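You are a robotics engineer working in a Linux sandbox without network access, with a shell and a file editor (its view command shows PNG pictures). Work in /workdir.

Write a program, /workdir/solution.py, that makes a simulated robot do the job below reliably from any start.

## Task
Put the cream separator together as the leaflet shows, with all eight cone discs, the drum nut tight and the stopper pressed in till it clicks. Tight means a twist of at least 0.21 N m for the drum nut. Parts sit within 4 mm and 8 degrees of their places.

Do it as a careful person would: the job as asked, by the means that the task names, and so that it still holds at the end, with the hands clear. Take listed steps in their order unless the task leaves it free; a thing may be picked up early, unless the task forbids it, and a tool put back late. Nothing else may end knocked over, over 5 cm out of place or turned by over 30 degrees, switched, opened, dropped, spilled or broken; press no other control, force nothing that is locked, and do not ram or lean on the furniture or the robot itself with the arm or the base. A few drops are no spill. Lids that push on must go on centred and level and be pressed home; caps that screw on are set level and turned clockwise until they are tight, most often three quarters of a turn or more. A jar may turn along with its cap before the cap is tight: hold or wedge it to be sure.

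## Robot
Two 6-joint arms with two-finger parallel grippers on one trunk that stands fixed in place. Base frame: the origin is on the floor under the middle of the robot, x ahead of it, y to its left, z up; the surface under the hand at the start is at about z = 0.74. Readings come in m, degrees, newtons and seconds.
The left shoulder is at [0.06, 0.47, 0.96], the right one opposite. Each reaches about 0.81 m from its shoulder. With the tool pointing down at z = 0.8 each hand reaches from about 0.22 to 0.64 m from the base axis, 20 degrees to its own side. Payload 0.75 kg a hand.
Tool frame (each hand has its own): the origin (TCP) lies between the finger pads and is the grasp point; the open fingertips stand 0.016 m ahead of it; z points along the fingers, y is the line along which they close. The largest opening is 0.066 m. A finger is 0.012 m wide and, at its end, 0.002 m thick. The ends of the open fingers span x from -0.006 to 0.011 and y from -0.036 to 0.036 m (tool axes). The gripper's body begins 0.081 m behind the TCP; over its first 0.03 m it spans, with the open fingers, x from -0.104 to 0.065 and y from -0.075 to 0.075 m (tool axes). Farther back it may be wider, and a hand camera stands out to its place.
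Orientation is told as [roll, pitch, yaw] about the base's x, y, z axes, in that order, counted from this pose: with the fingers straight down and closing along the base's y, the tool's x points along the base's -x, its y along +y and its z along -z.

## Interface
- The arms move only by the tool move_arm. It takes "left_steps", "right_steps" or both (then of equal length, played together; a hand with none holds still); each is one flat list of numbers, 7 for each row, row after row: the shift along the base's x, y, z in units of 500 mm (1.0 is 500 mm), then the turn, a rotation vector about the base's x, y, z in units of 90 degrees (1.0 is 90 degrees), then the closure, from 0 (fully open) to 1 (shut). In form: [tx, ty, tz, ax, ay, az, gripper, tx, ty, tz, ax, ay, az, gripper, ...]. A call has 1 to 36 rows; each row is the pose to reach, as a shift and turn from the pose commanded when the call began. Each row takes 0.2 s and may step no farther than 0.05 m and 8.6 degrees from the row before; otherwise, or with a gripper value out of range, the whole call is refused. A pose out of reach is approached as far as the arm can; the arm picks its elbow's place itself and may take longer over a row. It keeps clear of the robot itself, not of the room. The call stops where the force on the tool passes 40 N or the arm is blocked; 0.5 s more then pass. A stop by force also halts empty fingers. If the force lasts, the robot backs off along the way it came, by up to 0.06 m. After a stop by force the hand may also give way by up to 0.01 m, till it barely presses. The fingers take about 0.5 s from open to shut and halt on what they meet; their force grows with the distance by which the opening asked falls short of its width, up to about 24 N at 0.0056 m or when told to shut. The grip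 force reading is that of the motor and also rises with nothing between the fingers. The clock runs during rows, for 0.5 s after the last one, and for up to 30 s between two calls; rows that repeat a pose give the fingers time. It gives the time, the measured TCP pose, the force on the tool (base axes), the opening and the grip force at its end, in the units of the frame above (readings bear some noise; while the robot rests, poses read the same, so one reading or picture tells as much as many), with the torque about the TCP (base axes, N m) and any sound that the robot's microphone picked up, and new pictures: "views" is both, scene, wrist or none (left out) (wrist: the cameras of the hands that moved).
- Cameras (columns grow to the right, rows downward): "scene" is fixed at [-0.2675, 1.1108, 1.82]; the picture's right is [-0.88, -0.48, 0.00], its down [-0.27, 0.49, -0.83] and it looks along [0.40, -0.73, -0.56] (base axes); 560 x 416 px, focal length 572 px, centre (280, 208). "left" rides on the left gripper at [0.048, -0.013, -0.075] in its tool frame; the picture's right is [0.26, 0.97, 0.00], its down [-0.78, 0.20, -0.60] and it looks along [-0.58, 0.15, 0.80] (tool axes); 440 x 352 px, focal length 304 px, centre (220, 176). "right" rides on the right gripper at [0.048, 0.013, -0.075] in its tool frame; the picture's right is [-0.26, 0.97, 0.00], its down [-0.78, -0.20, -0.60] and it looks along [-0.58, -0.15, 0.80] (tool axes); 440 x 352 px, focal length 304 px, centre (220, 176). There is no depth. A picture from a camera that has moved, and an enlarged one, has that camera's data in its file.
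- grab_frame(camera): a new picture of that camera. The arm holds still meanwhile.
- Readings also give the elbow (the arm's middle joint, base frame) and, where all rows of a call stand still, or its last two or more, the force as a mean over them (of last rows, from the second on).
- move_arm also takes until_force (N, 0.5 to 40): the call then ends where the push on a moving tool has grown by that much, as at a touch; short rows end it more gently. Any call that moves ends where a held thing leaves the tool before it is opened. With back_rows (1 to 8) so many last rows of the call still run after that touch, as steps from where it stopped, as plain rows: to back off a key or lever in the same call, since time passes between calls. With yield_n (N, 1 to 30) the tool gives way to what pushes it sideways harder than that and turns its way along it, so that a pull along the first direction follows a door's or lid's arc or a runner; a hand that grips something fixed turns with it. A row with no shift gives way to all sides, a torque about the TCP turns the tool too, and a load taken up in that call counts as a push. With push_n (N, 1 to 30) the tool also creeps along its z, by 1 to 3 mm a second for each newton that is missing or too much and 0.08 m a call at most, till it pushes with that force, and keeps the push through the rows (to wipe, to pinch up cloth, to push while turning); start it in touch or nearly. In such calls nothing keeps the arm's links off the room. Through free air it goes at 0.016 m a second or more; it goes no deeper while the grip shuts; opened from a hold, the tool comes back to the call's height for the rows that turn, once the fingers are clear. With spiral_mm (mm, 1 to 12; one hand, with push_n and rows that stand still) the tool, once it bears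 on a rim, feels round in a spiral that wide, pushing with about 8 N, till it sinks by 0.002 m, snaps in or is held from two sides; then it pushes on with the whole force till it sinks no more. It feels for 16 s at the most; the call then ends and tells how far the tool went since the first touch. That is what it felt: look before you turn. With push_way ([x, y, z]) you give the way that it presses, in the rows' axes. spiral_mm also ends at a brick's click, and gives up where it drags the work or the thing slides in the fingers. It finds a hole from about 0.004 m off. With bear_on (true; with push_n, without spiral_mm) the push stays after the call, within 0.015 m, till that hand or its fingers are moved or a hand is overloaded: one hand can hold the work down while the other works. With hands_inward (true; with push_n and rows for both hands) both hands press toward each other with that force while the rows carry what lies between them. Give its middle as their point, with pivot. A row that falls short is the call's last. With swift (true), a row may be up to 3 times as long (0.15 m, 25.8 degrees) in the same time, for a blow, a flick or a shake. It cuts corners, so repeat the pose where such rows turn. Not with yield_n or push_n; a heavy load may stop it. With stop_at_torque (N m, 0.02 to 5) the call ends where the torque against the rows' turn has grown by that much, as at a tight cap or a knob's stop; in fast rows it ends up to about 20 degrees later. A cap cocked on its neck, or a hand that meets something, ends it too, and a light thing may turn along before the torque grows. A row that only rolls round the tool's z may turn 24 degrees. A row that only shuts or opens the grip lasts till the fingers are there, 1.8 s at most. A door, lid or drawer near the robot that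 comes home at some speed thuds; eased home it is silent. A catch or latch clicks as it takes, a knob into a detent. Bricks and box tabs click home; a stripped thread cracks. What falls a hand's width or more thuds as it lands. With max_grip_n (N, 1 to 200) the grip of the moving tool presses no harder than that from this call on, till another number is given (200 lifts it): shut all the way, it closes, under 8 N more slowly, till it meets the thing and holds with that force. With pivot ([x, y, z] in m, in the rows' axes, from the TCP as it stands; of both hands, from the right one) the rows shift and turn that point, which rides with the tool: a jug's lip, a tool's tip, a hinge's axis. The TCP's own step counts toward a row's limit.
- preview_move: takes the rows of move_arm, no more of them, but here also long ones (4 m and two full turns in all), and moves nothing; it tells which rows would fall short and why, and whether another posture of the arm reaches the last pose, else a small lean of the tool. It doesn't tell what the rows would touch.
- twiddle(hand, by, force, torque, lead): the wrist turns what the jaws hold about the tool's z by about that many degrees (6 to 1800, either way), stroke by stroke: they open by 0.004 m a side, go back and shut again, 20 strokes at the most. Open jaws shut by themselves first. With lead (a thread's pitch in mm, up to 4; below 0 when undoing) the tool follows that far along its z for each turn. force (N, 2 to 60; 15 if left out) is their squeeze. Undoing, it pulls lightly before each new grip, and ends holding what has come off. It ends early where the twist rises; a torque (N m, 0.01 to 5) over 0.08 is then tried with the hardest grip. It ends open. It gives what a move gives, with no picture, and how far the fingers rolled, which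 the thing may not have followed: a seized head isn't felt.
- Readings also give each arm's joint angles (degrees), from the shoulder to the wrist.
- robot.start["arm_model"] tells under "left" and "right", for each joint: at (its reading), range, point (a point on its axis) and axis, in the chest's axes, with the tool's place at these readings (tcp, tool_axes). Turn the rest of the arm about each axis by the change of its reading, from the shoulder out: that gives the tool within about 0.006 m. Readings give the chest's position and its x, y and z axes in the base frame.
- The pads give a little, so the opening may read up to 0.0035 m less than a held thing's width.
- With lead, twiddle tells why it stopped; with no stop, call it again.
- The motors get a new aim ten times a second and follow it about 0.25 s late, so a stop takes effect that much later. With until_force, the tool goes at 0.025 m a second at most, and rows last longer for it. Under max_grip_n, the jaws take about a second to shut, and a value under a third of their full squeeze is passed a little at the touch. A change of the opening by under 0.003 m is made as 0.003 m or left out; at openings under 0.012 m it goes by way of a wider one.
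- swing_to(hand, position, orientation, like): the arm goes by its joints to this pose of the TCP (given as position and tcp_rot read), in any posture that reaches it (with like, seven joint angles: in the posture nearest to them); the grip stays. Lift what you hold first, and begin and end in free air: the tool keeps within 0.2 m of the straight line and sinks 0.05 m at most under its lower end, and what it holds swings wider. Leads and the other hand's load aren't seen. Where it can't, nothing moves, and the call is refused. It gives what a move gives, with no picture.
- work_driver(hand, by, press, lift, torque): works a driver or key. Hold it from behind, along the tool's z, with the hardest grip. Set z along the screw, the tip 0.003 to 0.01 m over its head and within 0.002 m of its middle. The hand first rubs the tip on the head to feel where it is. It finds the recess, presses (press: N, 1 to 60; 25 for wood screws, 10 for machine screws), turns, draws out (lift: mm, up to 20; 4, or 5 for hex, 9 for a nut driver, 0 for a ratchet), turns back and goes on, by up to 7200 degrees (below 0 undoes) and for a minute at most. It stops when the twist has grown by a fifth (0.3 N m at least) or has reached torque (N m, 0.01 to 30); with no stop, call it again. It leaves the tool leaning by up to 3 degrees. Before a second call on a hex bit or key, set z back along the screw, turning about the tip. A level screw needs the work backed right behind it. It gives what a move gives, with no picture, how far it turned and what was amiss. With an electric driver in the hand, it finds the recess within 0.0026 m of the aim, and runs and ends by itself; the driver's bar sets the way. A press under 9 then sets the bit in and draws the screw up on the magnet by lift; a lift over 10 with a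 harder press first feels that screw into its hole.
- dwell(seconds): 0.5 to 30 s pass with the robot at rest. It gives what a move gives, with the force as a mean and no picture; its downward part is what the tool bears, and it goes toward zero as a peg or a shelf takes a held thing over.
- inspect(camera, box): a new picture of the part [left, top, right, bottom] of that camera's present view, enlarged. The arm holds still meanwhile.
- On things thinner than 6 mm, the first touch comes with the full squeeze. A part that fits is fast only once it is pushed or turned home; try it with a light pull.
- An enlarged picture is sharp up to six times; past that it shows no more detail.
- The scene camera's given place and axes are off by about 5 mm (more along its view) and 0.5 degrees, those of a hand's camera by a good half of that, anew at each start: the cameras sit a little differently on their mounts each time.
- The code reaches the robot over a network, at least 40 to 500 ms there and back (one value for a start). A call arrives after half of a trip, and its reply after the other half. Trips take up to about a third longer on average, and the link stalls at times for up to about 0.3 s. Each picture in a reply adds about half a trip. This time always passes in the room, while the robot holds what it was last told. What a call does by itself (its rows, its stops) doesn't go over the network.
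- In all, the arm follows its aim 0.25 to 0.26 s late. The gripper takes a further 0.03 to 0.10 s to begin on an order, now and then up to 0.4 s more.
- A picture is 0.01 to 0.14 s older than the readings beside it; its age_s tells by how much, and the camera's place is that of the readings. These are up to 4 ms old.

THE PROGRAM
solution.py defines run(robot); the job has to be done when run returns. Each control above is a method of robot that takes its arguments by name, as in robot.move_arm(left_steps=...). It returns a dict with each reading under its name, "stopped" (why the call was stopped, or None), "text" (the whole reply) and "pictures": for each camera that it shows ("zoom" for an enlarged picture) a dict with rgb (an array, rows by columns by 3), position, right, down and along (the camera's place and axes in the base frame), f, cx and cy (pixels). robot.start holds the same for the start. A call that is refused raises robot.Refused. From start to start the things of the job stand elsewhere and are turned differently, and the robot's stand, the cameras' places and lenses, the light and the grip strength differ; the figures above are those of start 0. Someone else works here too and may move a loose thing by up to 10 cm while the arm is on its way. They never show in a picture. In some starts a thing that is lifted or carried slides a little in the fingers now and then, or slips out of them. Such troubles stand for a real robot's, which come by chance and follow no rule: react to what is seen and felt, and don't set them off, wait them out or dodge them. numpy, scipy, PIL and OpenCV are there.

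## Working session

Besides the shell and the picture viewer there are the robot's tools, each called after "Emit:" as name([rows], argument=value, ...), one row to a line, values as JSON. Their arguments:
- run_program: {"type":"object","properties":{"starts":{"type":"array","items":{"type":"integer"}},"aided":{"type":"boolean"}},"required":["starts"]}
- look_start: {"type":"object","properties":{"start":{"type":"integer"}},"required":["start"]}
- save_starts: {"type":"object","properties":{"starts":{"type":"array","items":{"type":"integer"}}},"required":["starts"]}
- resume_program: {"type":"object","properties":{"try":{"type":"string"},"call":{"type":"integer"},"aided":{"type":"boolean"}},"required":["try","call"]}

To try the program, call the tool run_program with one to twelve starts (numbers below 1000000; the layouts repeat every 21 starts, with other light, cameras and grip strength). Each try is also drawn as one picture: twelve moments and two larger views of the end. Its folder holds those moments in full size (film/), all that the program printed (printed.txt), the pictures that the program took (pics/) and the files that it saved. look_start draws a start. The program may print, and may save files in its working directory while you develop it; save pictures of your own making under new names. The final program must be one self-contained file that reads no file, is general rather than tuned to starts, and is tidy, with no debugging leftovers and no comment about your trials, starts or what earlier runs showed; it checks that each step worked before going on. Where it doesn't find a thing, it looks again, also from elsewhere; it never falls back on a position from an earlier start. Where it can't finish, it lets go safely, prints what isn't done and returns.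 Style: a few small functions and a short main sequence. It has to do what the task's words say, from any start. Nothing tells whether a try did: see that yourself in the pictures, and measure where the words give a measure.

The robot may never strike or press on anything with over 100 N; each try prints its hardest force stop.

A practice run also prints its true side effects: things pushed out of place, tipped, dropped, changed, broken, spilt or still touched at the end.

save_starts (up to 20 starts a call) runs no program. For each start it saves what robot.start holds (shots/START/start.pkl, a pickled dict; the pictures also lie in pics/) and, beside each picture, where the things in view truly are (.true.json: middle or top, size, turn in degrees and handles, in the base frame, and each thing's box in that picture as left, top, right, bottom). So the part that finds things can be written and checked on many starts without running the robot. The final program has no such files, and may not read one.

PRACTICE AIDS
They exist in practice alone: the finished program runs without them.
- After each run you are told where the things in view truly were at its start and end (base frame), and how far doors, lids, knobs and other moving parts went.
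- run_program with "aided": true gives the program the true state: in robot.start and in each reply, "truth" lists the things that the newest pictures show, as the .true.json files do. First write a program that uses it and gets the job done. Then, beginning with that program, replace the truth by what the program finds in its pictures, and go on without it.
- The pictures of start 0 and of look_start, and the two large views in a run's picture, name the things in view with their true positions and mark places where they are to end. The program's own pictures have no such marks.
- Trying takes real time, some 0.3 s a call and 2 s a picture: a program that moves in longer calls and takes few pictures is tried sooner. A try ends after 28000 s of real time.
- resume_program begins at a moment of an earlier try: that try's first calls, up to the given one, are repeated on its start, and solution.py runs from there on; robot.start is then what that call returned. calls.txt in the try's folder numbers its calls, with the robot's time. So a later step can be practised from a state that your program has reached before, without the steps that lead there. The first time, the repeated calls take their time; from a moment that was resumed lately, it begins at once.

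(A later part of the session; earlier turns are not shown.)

```bash
cd /workdir; wc -l src/*.py; cat src/a_head.py src/b_kin.py src/c_arm.py
```

```text
   83 src/a_head.py
   44 src/b_kin.py
  237 src/c_arm.py
  217 src/d_parts.py
  265 src/e_vision.py
  133 src/f_plan.py
  243 src/g_bench.py
  150 src/h_plan.py
  245 src/i_work.py
   98 src/j_job.py
 1715 total
"""Puts the cream separator together.

The hand cameras find every part by fitting its outline to the pictures. The same fits calibrate the soft arms.
Each part is then picked, measured in the hand, set in its place and checked there.
"""
import contextlib
import copy
import dataclasses
import functools
import itertools
from dataclasses import dataclass

import cv2
import numpy as np
from scipy.spatial import ConvexHull
from scipy.spatial.transform import Rotation

MM, DEG = 1e-3, np.pi / 180
TABLE = 0.74
X, Y, Z = np.eye(3)


class Trouble(Exception):
    """A step did not work."""


# ---------------------------------------------------------------- geometry

def turn(vector):
    return cv2.Rodrigues(np.asarray(vector, float))[0]


def turn_between(start, end):
    return cv2.Rodrigues(end[:3, :3] @ start[:3, :3].T)[0].ravel()


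def frame(position=(0, 0, 0), rotation=np.eye(3)):
    pose = np.eye(4)
    pose[:3, :3], pose[:3, 3] = rotation, position
    return pose


def nudged(pose, shift, spin=(0, 0, 0)):
    return frame(pose[:3, 3] + shift, turn(spin) @ pose[:3, :3])


def between(start, end, part):
    return nudged(start, part * (end[:3, 3] - start[:3, 3]), part * turn_between(start, end))


def strides(start, end, length, angle):
    """How many steps of at most this length and angle lie between two poses."""
    return max(np.linalg.norm(end[:3, 3] - start[:3, 3]) / length, np.linalg.norm(turn_between(start, end)) / angle)


def apply(pose, points):
    return points @ pose[:3, :3].T + pose[:3, 3]


def inverse(pose):
    return frame(-pose[:3, :3].T @ pose[:3, 3], pose[:3, :3].T)


def unit(vectors):
    return vectors / (np.linalg.norm(vectors, axis=-1, keepdims=True) + 1e-12)


def wrap(angle, period=2 * np.pi):
    return (angle + period / 2) % period - period / 2


def heading(angle):
    return np.array([np.cos(angle), np.sin(angle), 0.0])


def bearing(vector):
    return np.arctan2(vector[1], vector[0])


def pointing(yaw, tilt=0.0, roll=0.0):
    """Tool axes with the fingers down, leant by tilt towards the direction yaw and by roll to its left."""
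    return turn(yaw * Z) @ turn(-tilt * Y) @ turn(roll * X) @ np.diag([-1.0, 1, -1])


# ---------------------------------------------------------------- kinematics

LINKS = np.array([[0, 0, 0], [0.06, 0, 0.3], [0, 0, 0.3], [0, 0, 0], [0, 0, 0], [0, 0, 0.1997]])
AXES = np.array([Z, Y, Y, Z, Y, Z])
LOWEST = np.array([-120, -95, 33, -85, 13, -168]) * DEG
HIGHEST = np.array([120, 68, 170, 85, 119, 168]) * DEG


def chain(joints, shoulder):
    """Each joint's axis and place, and the tool's pose."""
    place, rotation, axes, places = shoulder, np.eye(3), [], []
    for angle, axis, link in zip(joints, AXES, LINKS):
        axes.append(rotation @ axis)
        places.append(place)
        rotation = rotation @ turn(angle * axis)
        place = place + rotation @ link
    return np.array(axes), np.array(places), frame(place, rotation)


def solve(pose, shoulder):
    """Joint angles for a tool pose, elbow up. Beyond the reach the elbow comes out straight."""
    upper, fore, crook = np.linalg.norm(LINKS[1]), LINKS[2, 2], np.arctan2(LINKS[1, 0], LINKS[1, 2])
    wrist = pose[:3, 3] - pose[:3, 2] * LINKS[5, 2] - shoulder
    elbow = np.arccos(np.clip((wrist @ wrist - upper ** 2 - fore ** 2) / (2 * upper * fore), -1, 1))
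    lean = np.arctan2(np.hypot(*wrist[:2]), wrist[2]) - np.arctan2(fore * np.sin(elbow), upper + fore * np.cos(elbow))
    hand = (turn(bearing(wrist) * Z) @ turn((lean + elbow) * Y)).T @ pose[:3, :3]
    return np.array([bearing(wrist), lean - crook, elbow + crook, np.arctan2(hand[1, 2], hand[0, 2]),
                     np.arccos(np.clip(hand[2, 2], -1, 1)), np.arctan2(hand[2, 1], -hand[2, 0])])


def within_limits(joints):
    return bool(np.all((joints > LOWEST) & (joints < HIGHEST)))


def gravity_torques(axes, places, tool):
    masses = ((0.8, places[1] + 0.7 * (places[2] - places[1]), 2), (0.7, places[2] + 0.6 * (places[3] - places[2]), 3),
              (0.9, places[3] + 0.08 * tool[:3, 2], 6))
    torques = np.zeros(6)
    for mass, centre, borne_by in masses:
        lever = centre - places
        torques[:borne_by] += (9.81 * mass * (axes[:, 1] * lever[:, 0] - axes[:, 0] * lever[:, 1]))[:borne_by]
    return torques


# ---------------------------------------------------------------- estimation

class Filter:
    """One Gaussian over the errors of both arms and the poses of all things."""

    def __init__(self):
        self.mean, self.cov = np.zeros(0), np.zeros((0, 0))

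    def add(self, spread):
        slots = np.arange(len(self.mean), len(self.mean) + len(spread))
        self.mean, self.cov = np.pad(self.mean, (0, len(spread))), np.pad(self.cov, (0, len(spread)))
        self.forget(slots, spread)
        return slots

    def forget(self, slots, spread, keep=0.0):
        self.mean[slots] *= keep
        self.cov[slots] *= keep
        self.cov[:, slots] *= keep
        self.cov[slots, slots] += (1 - keep ** 2) * np.square(spread)

    def update(self, jacobian, prior, change, posterior):
        gain = np.linalg.solve(prior, jacobian @ self.cov).T
        self.mean += gain @ change
        self.cov -= gain @ (prior - posterior) @ gain.T
        self.cov = (self.cov + self.cov.T) / 2


# ---------------------------------------------------------------- arms

FULL_GAP, REACH = 0.066, 0.585
FRICTION = np.array([0.17, 0.2, 0.5, 0.17, 0.1, 0.37]) * DEG
STICTION, SOFTNESS = 0.3 * DEG, np.array([0, 0.15, 0.16, 0.35, 0.35, 0]) * DEG
DRIFT = np.array([0.06, 0.06, 0.08, 0.15, 0.15, 0.15]) * DEG


class Arm:
    """One arm: its calibration, and moves that allow for the friction in its joints."""

    def __init__(self, robot, name, belief):
        self.robot, self.name, self.belief = robot, name, belief
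        self.side = 1 if name == "right" else -1
        self.shoulder = np.array([0.06, -0.47 * self.side, 0.96])
        self.zero = belief.add(np.array([1, 1, 1, 2, 2, 4]) * DEG)
        self.sag = belief.add(np.array([0, 0.05, 0.1, 0.3, 0.3, 0]) * DEG)
        self.drift = belief.add(DRIFT)
        self.foot = belief.add(np.full(3, 1.5 * MM))
        self.mount = belief.add([3 * MM] * 3 + [0.3 * DEG] * 3)
        self.visited = np.zeros(6)
        self.read(robot.start)
        self.lens = inverse(chain(self.joints, self.shoulder)[2]) @ camera_pose(robot.start["pictures"][name])
        self.slack, self.closure = np.zeros(6), 0.0
        self.aim = self.command(self.joints)

    def read(self, reply):
        roll, pitch, yaw = np.radians(reply[self.name + "_tcp_rot"])
        self.joints = solve(frame(reply[self.name + "_position"], pointing(yaw, -pitch, roll)), self.shoulder)
        self.gap, self.reply = reply[self.name + "_finger_gap"], reply
        self.visit(self.joints)

    def visit(self, joints):
        """The part of the joints' error that depends on posture fades with the way from where it was seen."""
        self.belief.forget(self.drift, DRIFT, keep=np.exp(-np.abs(joints - self.visited).sum() / 1.5))
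        self.visited = joints

    def error(self, joints):
        mean = self.belief.mean
        return mean[self.zero] + mean[self.drift] + mean[self.sag] * gravity_torques(*chain(joints, self.shoulder))

    def tool(self, joints=None):
        """The tool's true pose at these joint readings."""
        joints = self.joints if joints is None else joints
        return chain(joints + self.error(joints), self.shoulder + self.belief.mean[self.foot])[2]

    def camera_in_tool(self):
        mount = self.belief.mean[self.mount]
        return nudged(self.lens, mount[:3], mount[3:])

    def joints_for(self, pose):
        joints = solve(pose, self.shoulder + self.belief.mean[self.foot])
        return joints - self.error(joints - self.belief.mean[self.zero])

    def jacobian(self, point, slots, joints=None):
        """How a frame that rides with the tool at this point moves with the state; slots hold its own error."""
        joints = self.joints if joints is None else joints
        axes, places, tool = chain(joints + self.error(joints), self.shoulder + self.belief.mean[self.foot])
        by_joint = np.hstack([np.cross(axes, point - places), axes]).T
        result = np.zeros((6, len(self.belief.mean)))
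        result[:, self.zero] = result[:, self.drift] = by_joint
        result[:, self.sag] = by_joint * gravity_torques(*chain(joints, self.shoulder))
        result[:3, self.foot] = np.eye(3)
        result[:, slots] = np.kron(np.eye(2), tool[:3, :3])
        return result

    def friction(self, joints):
        band = FRICTION.copy()
        band[1] += 0.07 * DEG * abs(gravity_torques(*chain(joints, self.shoulder))[1])
        return band

    def command(self, joints, lead=0.0):
        """The pose to ask for, so that the soft joints come to these readings and have a lead to spare."""
        return chain(joints + lead + self.slack - SOFTNESS * gravity_torques(*chain(joints, self.shoulder)), self.shoulder)[2]

    def lead(self):
        """By how much each joint is asked to go further than it is."""
        return solve(self.aim, self.shoulder) - solve(self.command(self.joints), self.shoulder)

    def send(self, aims, **options):
        """Runs through commanded poses, and tells whether it got to the last."""
        aims = [between(start, end, part) for start, end in zip([self.aim, *aims], aims)
                for part in np.linspace(0, 1, int(strides(start, end, 46 * MM, 8 * DEG)) + 2)[1:]]
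        if len(aims) > 36:
            return self.send(aims[:24], **options) and self.send(aims[24:], **options)
        rows = [[*(aim[:3, 3] - self.aim[:3, 3]) / 0.5, *turn_between(self.aim, aim) / (90 * DEG), self.closure]
                for aim in aims]
        try:
            self.read(self.robot.move_arm(**{self.name + "_steps": np.ravel(rows).tolist()}, **options))
        except self.robot.Refused as refusal:
            raise Trouble(f"a move was refused: {refusal}") from None
        stop, short = self.reply["stopped"], "out of reach" in self.reply["text"]
        self.aim = self.command(self.joints) if stop or short else aims[-1]
        if stop and "torque" not in stop:
            raise Trouble(f"the {self.name} arm stopped: {stop}")
        return not (stop or short)

    def stay(self, rows=1, **options):
        self.send([self.aim] * rows, **options)

    def play(self, path, touching=False, **options):
        """Runs through joint readings, aiming ahead of each by the friction, and tells whether it got through.

        Where the aim lies further ahead than friction explains, that is taken for sag, or in touch for a push.
        """
        for first in range(0, len(path), 36):
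            furthest, band, travel, aims = self.joints, self.friction(path[-1]), np.zeros(6), []
            lead = np.clip(self.lead(), -band - STICTION, band + STICTION)
            self.slack += 0 if touching else self.lead() - lead
            for goal in path[first:first + 36]:
                step = goal - furthest
                moving = (step * lead > 0) | (np.abs(step) > 0.3 * band)
                ahead = 0.8 * band if touching else np.maximum(np.sign(step) * lead, 0.8 * band)
                lead = np.where(moving, np.sign(step) * ahead, lead)
                travel = np.where(moving, np.where(step * travel > 0, travel, 0) + step, travel)
                furthest = np.where(moving, goal, furthest)
                aims.append(self.command(goal, lead))
            if not self.send(aims, **options):
                return False
            made = np.abs(travel) - np.sign(travel) * (goal - self.joints)
            slid = (made > np.maximum(0.6 * np.abs(travel), 2.5 * STICTION)) & (not touching)
            self.slack += slid * (self.lead() - np.sign(travel) * band)
        return True

    def ease(self):
        """Stops pushing on what the tool touches."""
        self.play([self.joints], touching=True)

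    def bear_down(self, pose, point):
        """Presses down with a point of the tool, harder and harder, till something clicks, and tells whether it did.

        The joints are asked for as much more as they will give, so that the tool does not wander from the pose.
        """
        bias, clicked, pose = np.zeros(6), False, pose.copy()
        floor, rest = pose[2, 3] - 4 * MM, self.reply[self.name + "_ft_force"][2]
        for force in range(4, 50, 2):
            pose[2, 3] = self.tool()[2, 3]
            goal = self.joints_for(pose)
            bias += 0.7 * (goal - self.joints)
            give = SOFTNESS * force * self.jacobian(apply(pose, point), self.mount)[2, self.zero]
            self.send([self.command(goal + bias - give)] * 2)
            clicked = "snap" in self.reply["text"] or "click" in self.reply["text"]
            if clicked or self.tool()[2, 3] < floor or np.linalg.norm(self.reply[self.name + "_ft_force"]) > 36:
                break
        self.send([between(self.aim, self.command(goal), part) for part in easing(3)])
        return clicked

    def straight(self, pose, step=10 * MM, **options):
        """Moves the tool along a straight line."""
        start = self.tool()
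        parts = easing(strides(start, pose, step, 5 * DEG))
        self.play([self.joints_for(between(start, pose, part)) for part in parts], **options)

    def rise(self, level):
        """Lifts the tool to a level, drawing it in towards the end where the reach asks for it."""
        start = self.tool()[2, 3]
        parts = easing(max(level - start, 0) / (12 * MM))
        self.play([self.raised(self.joints, start + part * (level - start)) for part in parts])

    def raised(self, joints, level):
        pose = self.tool(joints)
        pose[2, 3] = max(pose[2, 3], level)
        wrist = pose[:3, 3] - pose[:3, 2] * LINKS[5, 2] - self.shoulder
        pose[:2, 3] -= wrist[:2] * max(0, 1 - np.sqrt(max(REACH ** 2 - wrist[2] ** 2, 0.04)) / np.hypot(*wrist[:2]))
        return self.joints_for(pose)

    def settle(self, pose, point=(0, 0, 0), across=0.7 * MM, upward=1.5 * MM, tries=5):
        """Brings a point of the tool's frame to where the pose has it, moving only the joints that pay."""
        scale = 1 / np.array([across, across, upward, 1.2 * DEG, 1.2 * DEG, 2.5 * DEG])
        for _ in range(tries):
            tool, band, lead = self.tool(), self.friction(self.joints), self.lead()
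            here = apply(tool, np.array(point))
            error = scale * np.concatenate([apply(pose, np.array(point)) - here, turn_between(tool, pose)])
            slopes = scale[:, None] * self.jacobian(here, self.mount)[:, self.zero]
            if error @ error < 1.5:
                return
            best, least = None, error @ error
            for chosen in itertools.product((0, 1), repeat=6):
                step = np.linalg.lstsq(slopes * chosen, error, rcond=None)[0] * chosen
                slack = np.clip(band - np.sign(step) * lead, 0, None)
                scatter = np.linalg.norm(slopes, axis=0) * (0.04 * DEG + 0.15 * slack) * chosen
                cost = np.sum((error - slopes @ step) ** 2) + scatter @ scatter
                if cost < least:
                    best, least = step, cost
            if best is None:
                return
            self.play([self.joints + best * min(1, 6 * DEG / np.abs(best).max())])

    def grip(self, gap, **options):
        self.closure = float(np.clip(1 - gap / FULL_GAP, 0, 1))
        self.stay(2, **options)

    def sweep(self, start, goal, step=28 * MM):
        """Rows that ease from one set of joint readings to another."""
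        probes = [chain(start + (goal - start) * part, self.shoulder)[2] for part in np.linspace(0, 1, 7)]
        rows = max(strides(a, b, step, 6 * DEG) for a, b in zip(probes, probes[1:]))
        return [start + (goal - start) * part for part in easing(6 * rows)]


def easing(rows):
    """Parts of a way, no longer than one in so many, with a gentle start and end."""
    speeds = np.concatenate([[0.5], np.ones(int(rows)), [0.5, 0.15]])
    return np.cumsum(speeds) / speeds.sum()


def camera_pose(picture):
    left, _, right = np.linalg.svd(np.column_stack([picture["right"], picture["down"], picture["along"]]))
    return frame(picture["position"], left @ right)
```

```bash
cd /workdir; cat src/d_parts.py src/e_vision.py
```

```text
# ---------------------------------------------------------------- the parts

@dataclass(eq=False)
class Kind:
    """A turned part. Lengths are in mm from the middle of its foot."""
    profile: list       # (radius, height) from the foot over the top inwards
    rims: list = ()     # the corners of the profile that show best from above
    paint: tuple = ()   # a place (radius, height) and the range of hue, saturation and brightness there
    grip: tuple = ()    # where the pads go (radius, height), how far over their tips, and the width there
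    rest: float = 0     # height of the foot over the table where it is kept
    stand: str = None   # what it is kept on
    rods: list = ()     # straight edges and pipes: (start, end, radius)
    topples: bool = False

    def __post_init__(self):
        self.profile, self.grip, self.rest = np.array(self.profile) * MM, np.array(self.grip) * MM, self.rest * MM
        self.shell = np.vstack([self.profile[1::-1] - [MM, 0], self.profile])
        self.rods = [(np.array(a) * MM, np.array(b) * MM, radius * MM) for a, b, radius in self.rods]
        self.radius, self.height = self.profile.max(axis=0)
        slopes = unit(np.diff(self.profile, axis=0))
        sharp = np.concatenate([[True], (slopes[1:] * slopes[:-1]).sum(axis=1) < 0.87, [True]])
        self.corners = self.profile[sharp & (self.profile[:, 0] > MM)]
        self.skin = surface(self.profile, self.rods)
        outside = self.profile[:max(self.profile[:, 0].argmax(), 1) + 1] + [BERTH, 0]
        below = [(a - drop * Z, b - drop * Z + BERTH * X, radius + BERTH) for a, b, radius in self.rods for drop in (0, 0.04, 0.08)]
        self.berth = surface(outside, below) if self.topples else self.skin[:0]


TIP, PAD, BERTH = 15.5 * MM, 3.5 * MM, 12 * MM


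def surface(profile, rods):
    """Points all over a turned surface and its rods."""
    rings = [ring for a, b in zip(profile, profile[1:]) for ring in np.linspace(a, b, int(np.linalg.norm(b - a) / (9 * MM)) + 2)]
    return np.vstack([circle(radius, height, int(900 * radius) + 3) for radius, height in rings]
                     + [dotted(a, b, 24)[0] + radius * side for a, b, radius in rods for side in (Y, Z, -Y)])


def pinch(kind):
    """Where the pads hold a part, in the tool's frame."""
    return np.array([PAD, 0, TIP - kind.grip[2]])


def circle(radius, height, count):
    angles = np.arange(count) * 2 * np.pi / count
    return np.column_stack([radius * np.cos(angles), radius * np.sin(angles), np.full(count, height)])


def dotted(start, end, most=12):
    count = int(np.clip(np.linalg.norm(end - start) / (3 * MM), 1, most))
    return start + np.outer((np.arange(count) + 0.5) / count, end - start), np.tile((end - start) / count, (count, 1))


def line(points, radius=0):
    return [(a, b, radius) for a, b in zip(points, points[1:])]


def oblong(length, width, height):
    return line([(x * length / 2, y * width / 2, height) for x, y in ((1, 1), (-1, 1), (-1, -1), (1, -1), (1, 1))])


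RED, ORANGE = ((-20, 18), (0.5, 1), (0.1, 1)), ((15, 42), (0.5, 1), (0.4, 1))
YELLOW, BLUE = ((36, 64), (0.45, 1), (0.2, 1)), ((-160, -115), (0.35, 1), (0.1, 1))
PALE, BLACK = ((-180, 180), (0, 0.3), (0.3, 1)), ((-180, 180), (0, 1), (0, 0.35))
CRANK = line([(50, 0, 78), (85, 0, 78)], 12.6) + line([(83, 0, 19), (135, 0, 19)], 8.3)

KINDS = {
    "housing": Kind([(58, 12), (47, 21), (47, 86), (57, 100), (57, 114), (48, 114), (48, 124), (45.7, 124),
                     (45.7, 105), (18.2, 105), (18.2, 110), (0, 110)], [4, 6, 7], (52, 114, RED),
                    rods=oblong(139, 159, 9) + CRANK),
    "bowl": Kind([(54, 0), (54, 10), (77.3, 30), (84, 45), (87.3, 60), (89.6, 78), (92, 86.3), (87.4, 88.5), (85, 60),
                  (81, 44), (73, 30), (60, 20), (40, 14), (11.5, 12), (11.5, 29.7), (8, 29.7)], [6, 7],
                 (89.5, 88.3, PALE), grip=(88, 76, 12, 5.7), topples=True),
    "skim milk spout": Kind([(54, 0), (54, 72), (49.7, 72), (49.7, 79), (46.6, 79), (46.6, 69), (51, 69), (51, 60.5),
                             (24.7, 69.2), (24.7, 66.2)], [1, 4, 8], (51, 72, PALE), grip=(50.3, 71, 6, 7.5),
                            rods=line([(56, 0, 59.4), (100, 0, 52), (122, 0, 34)], 7), topples=True),
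    "cream spout": Kind([(54, 0), (54, 25.7), (49.7, 25.7), (49.7, 32.7), (46.6, 32.7), (46.6, 22.8), (51, 22.8), (51, 11),
                         (20.8, 19.7), (20.8, 16.7)], [1, 4, 8], (51, 25.7, YELLOW), grip=(50.3, 24.5, 6, 7.5),
                        rods=line([(56, 0, 17.2), (85, 0, 15.2), (103, 0, 9.2)], 7), topples=True),
    "float chamber": Kind([(54, 0), (54, 33.8), (49.7, 33.8), (49.7, 40.6), (46.6, 40.6), (46.6, 30.8), (51, 30.8),
                           (51, 12.1), (33.3, 12.1), (33.3, 17.5), (31.1, 17.5), (31.1, 12.1), (2.5, 12.1)], [1, 4, 9],
                          (20, 12.1, PALE), grip=(50.3, 32, 8, 7.5), topples=True),
    "drum base": Kind([(39, 0), (39, 19), (36.6, 19), (36.6, 8), (17.7, 8), (10.1, 21), (6.9, 21), (6.9, 94), (5.9, 95),
                       (4.7, 95), (4.7, 60)], [1, 2, 4, 9], (26, 8, PALE), grip=(0, 75, 12, 13.8)),
    "drum hood": Kind([(34.5, 0), (34.5, 37.1), (18.8, 56), (18.8, 75), (7.7, 75), (7.7, 72)], [1, 3, 4],
                      (13, 75, PALE), grip=(0, 67, 8, 37.6)),
    "cone disc": Kind([(29, 0), (29, 1.6), (15, 17.5), (11.5, 17.5), (11.5, 16)], [1, 3], (22, 9.6, PALE),
                      grip=(0, 0.8, 6, 58), rest=22, stand="peg"),
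    "disc carrier": Kind([(29, 0), (29, 1.6), (15, 17.5), (9.9, 17.5), (9.9, 57), (8.9, 58), (7.4, 58), (7.4, 30)],
                         [1, 4, 6], (22, 9.6, PALE), grip=(0, 44, 12, 19.8)),
    "necked disc": Kind([(29, 0), (29, 1.6), (14, 17.4), (14, 37.8), (11.5, 37.8), (11.5, 17)], [1, 3, 4],
                        (22, 9, BLUE), grip=(0, 30, 8, 28)),
    "sealing ring": Kind([(35, 0), (35, 4), (31, 4), (31, 0)], [1, 2], (33, 4, RED), grip=(33, 2, 3, 4),
                         rest=12, stand="bar"),
    "float": Kind([(27, 0), (27, 17), (0, 18)], [1], (15, 18, ORANGE), grip=(0, 13, 5, 54)),
    "stopper": Kind([(5.9, 0), (5.9, 83), (11.7, 83), (11.7, 100), (0, 100)], [3], (5, 100, BLACK),
                    grip=(0, 91, 8, 23.4), rest=4.7, stand="block"),
    "drum nut": Kind([(15.6, 0), (15.6, 11.4), (7, 11.4), (7, 0)], [1, 2], (11, 11.4, YELLOW), grip=(0, 8, 4.5, 31.2)),
    "peg": Kind([(13.6, 12), (13.6, 38), (9.4, 38), (9.4, 42.4), (0, 42.4)], [1]),
    "block": Kind([(34, 0), (34, 34), (6.5, 34)]),
    "bar": Kind([(1, 11), (1, 12)], rods=oblong(90, 24, 12)),
}


def hidden(points, eye, profile):
    """Which points a turned surface hides from the eye."""
    ray, length = unit(eye - points), np.linalg.norm(eye - points, axis=1, keepdims=True)
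    (radius, height), (widening, rise) = profile[:-1].T, np.diff(profile, axis=0).T
    rise = np.where(np.abs(rise) < 1e-6, 1e-6, rise)
    wall, slope = radius + widening / rise * (points[:, 2:] - height), widening / rise * ray[:, 2:]
    a = (ray[:, :2] ** 2).sum(axis=1, keepdims=True) - slope ** 2 + 1e-12
    b = (points[:, :2] * ray[:, :2]).sum(axis=1, keepdims=True) - wall * slope
    root = b * b - a * ((points[:, :2] ** 2).sum(axis=1, keepdims=True) - wall ** 2)
    hit = np.zeros(len(points), bool)
    for sign in (1, -1):
        way = (sign * np.sqrt(np.abs(root)) - b) / a
        part = (points[:, 2:] + way * ray[:, 2:] - height) / rise
        hit |= ((root > 0) & (way > 0.6 * MM) & (way < length) & (part >= 0) & (part <= 1)).any(axis=1)
    return hit


def turned_edges(kind, eye):
    """Points on the rims and the silhouette, each with the step along its edge."""
    edges = []
    for radius, height in kind.corners:
        points = circle(radius, height, int(250 * np.sqrt(radius) * np.clip(0.22 / np.linalg.norm(eye - height * Z), 1, 1.7)))
        edges.append((points, np.cross(Z, points) * 2 * np.pi / len(points)))
    for (r0, z0), (r1, z1) in zip(kind.profile, kind.profile[1:]):
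        cosine = (r0 + (r1 - r0) * (eye[2] - z0) / (z1 - z0)) / np.hypot(*eye[:2]) if abs(z1 - z0) > 3 * MM else 1
        for sign in (1, -1) if abs(cosine) < 0.95 else ():
            side = heading(bearing(eye) + sign * np.arccos(cosine))
            edges.append(dotted(r0 * side + z0 * Z, r1 * side + z1 * Z))
    return edges


def rod_edges(rods, eye):
    edges = []
    for start, end, radius in rods:
        side = radius * unit(np.cross(end - start, eye - start))
        edges += [dotted(start + sign * side, end + sign * side) for sign in ((1, -1) if radius else (1,))]
    return edges


class Thing:
    """A part and what is known of its pose, which is told in the tool's frame while an arm holds it."""

    def __init__(self, name, pose, belief):
        self.name, self.kind, self.belief = name, KINDS.get(name), belief
        self.slots, self.base, self.holder, self.stand = belief.add(np.zeros(6)), pose, None, None
        self.rods, self.missed = [], False

    def suppose(self, pose, shift, spin=(0.2, 0.2, 5), holder=None):
        """Starts afresh from a guess that may be off by shift (mm) and spin (degrees)."""
        self.base, self.holder = pose, holder
        self.belief.forget(self.slots, np.concatenate([np.multiply(shift, MM), np.multiply(spin, DEG)]))

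    def play(self, shift, spin):
        """The changes of its pose, one in each column, if it shifts (mm) and spins (degrees) where it is held."""
        changes = np.diag(np.concatenate([np.multiply(shift, MM), np.multiply(spin, DEG)]))
        if self.holder:
            changes[:3] += np.cross(changes[3:].T, self.local()[:3, 3] - pinch(self.kind)).T
        return changes

    def doubt(self, shift, spin=(0, 0, 0)):
        """Allows for its having moved by shift (mm) and spin (degrees)."""
        changes = self.play(shift, spin)
        self.belief.cov[np.ix_(self.slots, self.slots)] += changes @ changes.T

    def local(self):
        change = self.belief.mean[self.slots]
        return nudged(self.base, change[:3], change[3:])

    def pose(self):
        return self.holder.tool() @ self.local() if self.holder else self.local()

    def place(self):
        return self.pose()[:3, 3]

    def yaw(self):
        return bearing(self.pose()[:3, 0])

    def level(self):
        """The height of its foot over the table."""
        return self.place()[2] - TABLE

    def lean(self):
        return np.arccos(min(self.pose()[2, 2], 1))

    def highest(self):
        """The level of the highest point of its foot."""
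        return self.level() + self.kind.profile[0, 0] * np.sin(self.lean())

    def stance(self):
        """Its pose, but for its turn about its own axis."""
        return frame(self.place(), turn(self.lean() * unit(np.cross(Z, self.pose()[:3, 2]))))

    def jacobian(self):
        if self.holder:
            return self.holder.jacobian(self.place(), self.slots)
        return np.eye(len(self.belief.mean))[self.slots]

    def skin(self):
        return apply(self.pose(), self.kind.skin)

    def edges(self, eye):
        return (turned_edges(self.kind, eye) if self.kind else []) + rod_edges(self.rods, eye)

    def hides(self, points, eye):
        back = inverse(self.pose())
        points, eye = apply(back, points), apply(back, eye)
        ray, middle = unit(eye - points), self.kind.height / 2 * Z
        near = np.linalg.norm(np.cross(middle - points, ray), axis=1) < np.hypot(self.kind.radius, middle[2])
        if near.any():
            near[near] = hidden(points[near], eye, self.kind.shell)
        return near


# ---------------------------------------------------------------- seeing

NEARBY = np.array([[0, 0], [1.5, 0], [-1.5, 0], [0, 1.5], [0, -1.5]])


def finger_section(gap, side, height):
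    """The corners of a finger's cross-section at this height over its tip, in the tool's frame."""
    inner, outer = gap / 2, gap / 2 + 2.5 * MM + 0.425 * height
    return np.array([[x, side * y, 15.5 * MM - height] for y in (inner, outer)
                     for x in (8.4 * MM + 0.205 * height, -1.3 * MM - 0.356 * height)])


def solid(corners):
    """A convex body: its corners and the planes that bound it."""
    return corners, np.unique(ConvexHull(corners).equations.round(6), axis=0)


@functools.cache
def fingers(gap):
    return [solid(np.vstack([finger_section(gap, side, height * MM) for height in span]))
            for span in ((0, 12), (12, 50, 72), (72, 92)) for side in (1, -1)]


def blocked(points, eye, planes, margin=1.3 * MM):
    """Which points a convex body hides from the eye."""
    slope = (points - eye) @ planes[:, :3].T + 1e-12
    way = (margin - planes[:, 3] - planes[:, :3] @ eye) / slope
    return np.where(slope < 0, way, 0).max(axis=1, initial=0) < np.where(slope > 0, way, 1).min(axis=1, initial=1)


def finger_rods(gap, side):
    near, far = np.array([8.43, side * 2.49, 15.5]), np.array([-1.26, side * 0.13, 15.5])
    up_near, up_far, across = np.array([0.205, side * 0.425, -1]), np.array([-0.356, side * 0.097, -1]), 9.69 * X
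    lines = ((near + 1.5 * up_near, near + 22 * up_near), (far + 0.15 * across, far + 0.85 * across),
             (far + 2 * up_far, far + 30 * up_far))
    return [(a * MM + side * gap / 2 * Y, b * MM + side * gap / 2 * Y, 0) for a, b in lines]


def sample(image, pixels):
    pixels = pixels.astype(np.float32).reshape(len(pixels), -1, 2)
    return cv2.remap(image, pixels[..., 0], pixels[..., 1], cv2.INTER_LINEAR, borderMode=cv2.BORDER_REPLICATE)


def edge_field(image):
    """Edge direction as the doubled angle, of a length that nears 1 on clear edges."""
    dx, dy = cv2.Sobel(image, -1, 1, 0, scale=1 / 8), cv2.Sobel(image, -1, 0, 1, scale=1 / 8)
    field = np.dstack([(dx * dx - dy * dy).sum(axis=2), 2 * (dx * dy).sum(axis=2)])
    return field / (np.linalg.norm(field, axis=2, keepdims=True) + 40)


class View:
    """A hand camera's picture, with the arm's readings."""

    def __init__(self, arm, picture):
        self.arm, self.joints, self.rgb = arm, arm.joints, picture["rgb"]
        self.focal, self.centre = picture["f"], np.array([picture["cx"], picture["cy"]]) - 0.5
        self.image = cv2.GaussianBlur(16 * np.sqrt(self.rgb.astype(np.float32)), (0, 0), 0.7)
        self.field = edge_field(self.image)
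        self.fingers, self.free = fingers(round(arm.gap, 3))[:4], np.zeros(self.rgb.shape[:2], np.uint8)
        self.free[3:-3, 3:-3] = 1
        for corners, _ in self.fingers:
            hull = cv2.convexHull(self.project(corners, arm.camera_in_tool()).astype(np.int32))
            cv2.fillConvexPoly(self.free, hull, 0)
            cv2.polylines(self.free, [hull], True, 0, int(self.focal / 30))

    def camera(self):
        return self.arm.tool(self.joints) @ self.arm.camera_in_tool()

    def project(self, points, camera):
        seen = apply(inverse(camera), points)
        return self.centre + self.focal * seen[:, :2] / np.maximum(seen[:, 2:], 1e-3)

    def jacobian(self, point):
        """How a frame that rides with the camera at this point moves with the state."""
        result = self.arm.jacobian(point, self.arm.mount, self.joints)
        lever = point - self.camera()[:3, 3]
        result[:3, self.arm.mount] += np.cross(result[3:, self.arm.mount].T, lever).T
        return result

    def faces(self, thing):
        """Whether any of a thing can be in the picture."""
        camera = self.camera()
        points = apply(inverse(camera) @ thing.pose(), thing.kind.skin[::7])
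        return np.any(np.all(self.focal * np.abs(points[:, :2]) < points[:, 2:] * self.centre, axis=1))

    def shows(self, points, others):
        camera = self.camera()
        shown = np.all(np.abs(self.project(points, camera) - self.centre) < self.centre - 3, axis=1)
        in_tool = apply(inverse(self.arm.tool(self.joints)), points)
        for _, planes in self.fingers:
            shown &= ~blocked(in_tool, self.arm.camera_in_tool()[:3, 3], planes)
        for other in others:
            if other and other.kind and shown.any():
                shown[shown] = ~other.hides(points[shown], camera[:3, 3])
        return shown

    def outline(self, thing, others, edges=None):
        """The visible points of a thing's edges and their steps, in the room's frame."""
        pose = thing.pose()
        edges = (edges or thing.edges)(apply(inverse(pose), self.camera()[:3, 3]))
        points, steps = (np.vstack(column) for column in zip(*edges))
        points, steps = apply(pose, points), steps @ pose[:3, :3].T
        shown = self.shows(points, {thing, *others})
        return points[shown], steps[shown]

    def normals(self, points, steps, camera):
        """Pixels, the edges' normals there, and the length in pixels that each point stands for."""
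        pixels = self.project(points, camera)
        along = (self.project(points + 0.01 * steps, camera) - pixels) * 100
        return pixels, unit(along)[:, ::-1] * [1, -1], np.linalg.norm(along, axis=1)

    def agreement(self, pixels, normals, field=None):
        """How well the picture's edges run along these, for each point and each of its places."""
        field = sample(self.field if field is None else field, pixels)
        return field[..., 0] * (normals[:, :1] ** 2 - normals[:, 1:] ** 2) + field[..., 1] * 2 * normals.prod(1)[:, None]

    def nearest_edges(self, pixels, normals, reach):
        """Signed distance along each normal to the likeliest edge, and whether there is one."""
        offsets = np.arange(-reach - 1, reach + 1.01, 0.5)
        line = pixels[:, None] + offsets[:, None] * normals[:, None]
        aside = 1.2 * normals[:, None, ::-1] * [1, -1]
        colours = sum(sample(self.image, line + sign * aside) for sign in (-1, 0, 1)) / 3
        slope, offsets = np.linalg.norm(colours[:, 2:] - colours[:, :-2], axis=2), offsets[2:-2]
        before, here, after = slope[:, :-2], slope[:, 1:-1], slope[:, 2:]
        merit = ((here >= after) & (here > before)) * np.minimum(here, 25) * np.exp(-1.4 * (offsets / reach) ** 2)
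        best = np.arange(len(pixels)), merit.argmax(axis=1)
        between = 0.25 * (before - after)[best] / np.minimum((before - 2 * here + after)[best], -1e-6)
        return offsets[best[1]] + between.clip(-0.5, 0.5), (here[best] > 5) & (merit[best] > 0)

    def painted(self, thing, others):
        """The share of a thing's sample places that have its colour."""
        radius, height, ranges = thing.kind.paint
        points = apply(thing.pose(), circle(radius * MM, (height + 0.2) * MM, 24))
        points = points[self.shows(points, {thing, *others})]
        if not len(points):
            return 0.5
        colours = sample(self.rgb, self.project(points, self.camera())).astype(np.float32) / 255
        colours = cv2.cvtColor(colours, cv2.COLOR_RGB2HSV)[:, 0]
        colours[:, 0] = wrap(colours[:, 0], 360)
        low, high = np.transpose(ranges)
        return np.all((colours >= low) & (colours <= high), axis=1).mean()


class Fit:
    """A thing's outline drawn onto the edges of a view, from where it is believed to be or where a guess ended.

    Its support tells how much of the outline found an edge.
    """

    def __init__(self, view, thing, others, guess=None):
        view.arm.visit(view.joints)
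        self.view, self.thing, self.camera, self.start, self.origin = view, thing, view.camera(), thing.pose(), thing.place()
        self.support, self.size, self.surprise, self.change = 0.0, 0.0, 0.0, np.zeros(6)
        if guess:
            back, end = self.start @ inverse(guess.start), nudged(guess.start, guess.change[:3], guess.change[3:])
            self.points, self.steps = apply(back, guess.points), guess.steps @ back[:3, :3].T
            self.change = np.concatenate([end[:3, 3] - self.origin, turn_between(self.start, end)])
        else:
            self.points, self.steps = view.outline(thing, others)
        if len(self.points) < 16:
            return
        self.jacobian = thing.jacobian() - view.jacobian(self.origin)
        sight = self.points.mean(axis=0) - self.camera[:3, 3]
        noise = np.diag([(0.1 * MM) ** 2 + 0.0006 ** 2 * (sight @ sight)] * 3 + [(0.3 * DEG) ** 2] * 3)
        noise[:3, :3] += np.outer(sight, sight) * 0.003 ** 2
        self.prior = self.jacobian @ thing.belief.cov @ self.jacobian.T + noise
        self.size = np.minimum(view.normals(self.points, self.steps, self.camera)[2], 4).sum()
        if not guess:
            self.slide()
        for reach in (2, 2, 2, 2) if guess else (5, 3, 3, 2, 2):
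            pixels, normals, weights, slopes = self.linearised()
            gaps, found = view.nearest_edges(pixels, normals, reach)
            self.improve(slopes, gaps, weights * found / (1 + (gaps / (0.3 * reach)) ** 2) ** 2, 0.3 * reach)
        self.support = np.average(view.agreement(pixels, normals)[:, 0] * found / (1 + gaps ** 4), weights=weights)
        self.surprise = self.change @ np.linalg.solve(self.prior, self.change)

    def linearised(self):
        spin = turn(self.change[3:])
        levers = (self.points - self.origin) @ spin.T
        points = self.origin + self.change[:3] + levers
        pixels, normals, lengths = self.view.normals(points, self.steps @ spin.T, self.camera)
        seen = apply(inverse(self.camera), points)
        slopes = np.column_stack([normals, -(normals * seen[:, :2]).sum(axis=1) / seen[:, 2]])
        slopes = self.view.focal / seen[:, 2:] * slopes @ self.camera[:3, :3].T
        return pixels, normals, np.minimum(lengths / 4, 1), np.hstack([slopes, np.cross(levers, slopes)])

    def slide(self):
        """Shifts the outline as a whole to where it agrees best with the picture."""
        pixels, normals, weights, slopes = self.linearised()
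        doubt = np.sqrt(np.einsum("ij,jk,ik->i", slopes, self.prior, slopes).max())
        reach = np.clip(3 * doubt, 3, 45)
        shifts = np.array(list(itertools.product(np.linspace(-reach, reach, 2 * int(reach / 1.3) + 1), repeat=2)))
        merit = weights @ self.view.agreement(pixels[:, None] + shifts, normals)
        merit *= 1 - 0.15 * (shifts ** 2).sum(axis=1) / reach ** 2
        self.improve(slopes, normals @ shifts[merit.argmax()], weights, 1.5)

    def improve(self, slopes, gaps, weights, scatter):
        weighted, firmness = slopes.T * weights / scatter ** 2, np.linalg.inv(self.prior)
        self.posterior = np.linalg.inv(weighted @ slopes + firmness)
        self.change = self.change + self.posterior @ (weighted @ gaps - firmness @ self.change)

    def clarity(self):
        return self.support * self.size / (self.size + 100)

    def good(self, least=0.4):
        return self.support > least and self.surprise < 40

    def accept(self):
        self.thing.belief.update(self.jacobian, self.prior, self.change, self.posterior)


SCATTER = np.random.default_rng(0).standard_normal((3000, 6)) * np.linspace(0, 1.5, 3000)[:, None] ** 0.5


def seek(view, thing, others, shift, spin, count=10):
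    """The best fit of a thing in a view, among those from poses about so far off (mm and degrees)."""
    def merit(index):
        thing.base = nudged(base, changes[index, :3], changes[index, 3:])
        fit = Fit(view, thing, others)
        thing.base = nudged(thing.base, axes.T @ fit.change[:3], axes.T @ fit.change[3:])
        fit = Fit(view, thing, others)
        likeness = fit.clarity() * (0.5 + 0.5 * view.painted(thing, others))
        thing.base = base
        return likeness * (1 - 0.004 * SCATTER[index] @ SCATTER[index]), index, fit

    base, changes, camera = thing.base, SCATTER @ thing.play(shift, spin).T, view.camera()
    axes = thing.holder.tool()[:3, :3] if thing.holder else np.eye(3)
    points, steps = (column[::2] for column in view.outline(thing, others))
    if len(points) < 8:
        return Fit(view, thing, others)
    _, normals, lengths = view.normals(points, steps, camera)
    spins = Rotation.from_rotvec(changes[:, 3:] @ axes.T).as_matrix()
    moved = thing.place() + changes[:, :3] @ axes.T + np.einsum("kij,nj->nki", spins, points - thing.place())
    pixels = view.project(moved.reshape(-1, 3), camera).reshape(len(points), -1, 2)
    scores = np.minimum(lengths, 4) @ view.agreement(pixels, normals, cv2.GaussianBlur(view.field, (0, 0), 2))
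    chosen = [0]
    for index in np.argsort(-scores)[:200]:
        if len(chosen) < count and np.abs(pixels[:, chosen] - pixels[:, [index]]).mean(axis=(0, 2)).min() > 2:
            chosen.append(index)
    return max(map(merit, chosen))[2]


@functools.cache
def peaks(view, kind, foot, count=20, cell=2 * MM):
    """Places on the table where the picture shows this kind's rims, each with its score."""
    camera = view.camera()
    size = 400
    corner = camera[:2, 3] + 0.25 * camera[:2, 2] - size * cell / 2
    score = np.zeros((size, size), np.float32)
    for radius, height in kind.profile[kind.rims]:
        plane = camera[:3, :3].T @ np.column_stack([cell * X, cell * Y, [*corner, foot + height] - camera[:3, 3]])
        lens = np.array([[view.focal, 0, view.centre[0]], [0, view.focal, view.centre[1]], Z]) @ plane
        image, free = (cv2.warpPerspective(layer, lens, (size, size), flags=cv2.INTER_LINEAR | cv2.WARP_INVERSE_MAP)
                       for layer in (view.image, view.free))
        field = edge_field(image) * free[..., None]
        span = int(radius / cell) + 2
        dy, dx = np.mgrid[-span:span + 1, -span:span + 1]
        ring, angle = np.clip(1.2 - np.abs(np.hypot(dx, dy) - radius / cell), 0, 1), 2 * np.arctan2(dy, dx)
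        for layer, wave in ((field[..., 0], np.cos(angle)), (field[..., 1], np.sin(angle))):
            score += cv2.filter2D(layer, -1, ring * wave / ring.sum() / len(kind.rims))
    rows, columns = np.nonzero((score == cv2.dilate(score, np.ones((9, 9)))) & (score > 0.15))
    best = np.argsort(-score[rows, columns])[:count]
    return [(score[rows[i], columns[i]], np.array([*corner + cell * np.array([columns[i], rows[i]]), foot])) for i in best]
```

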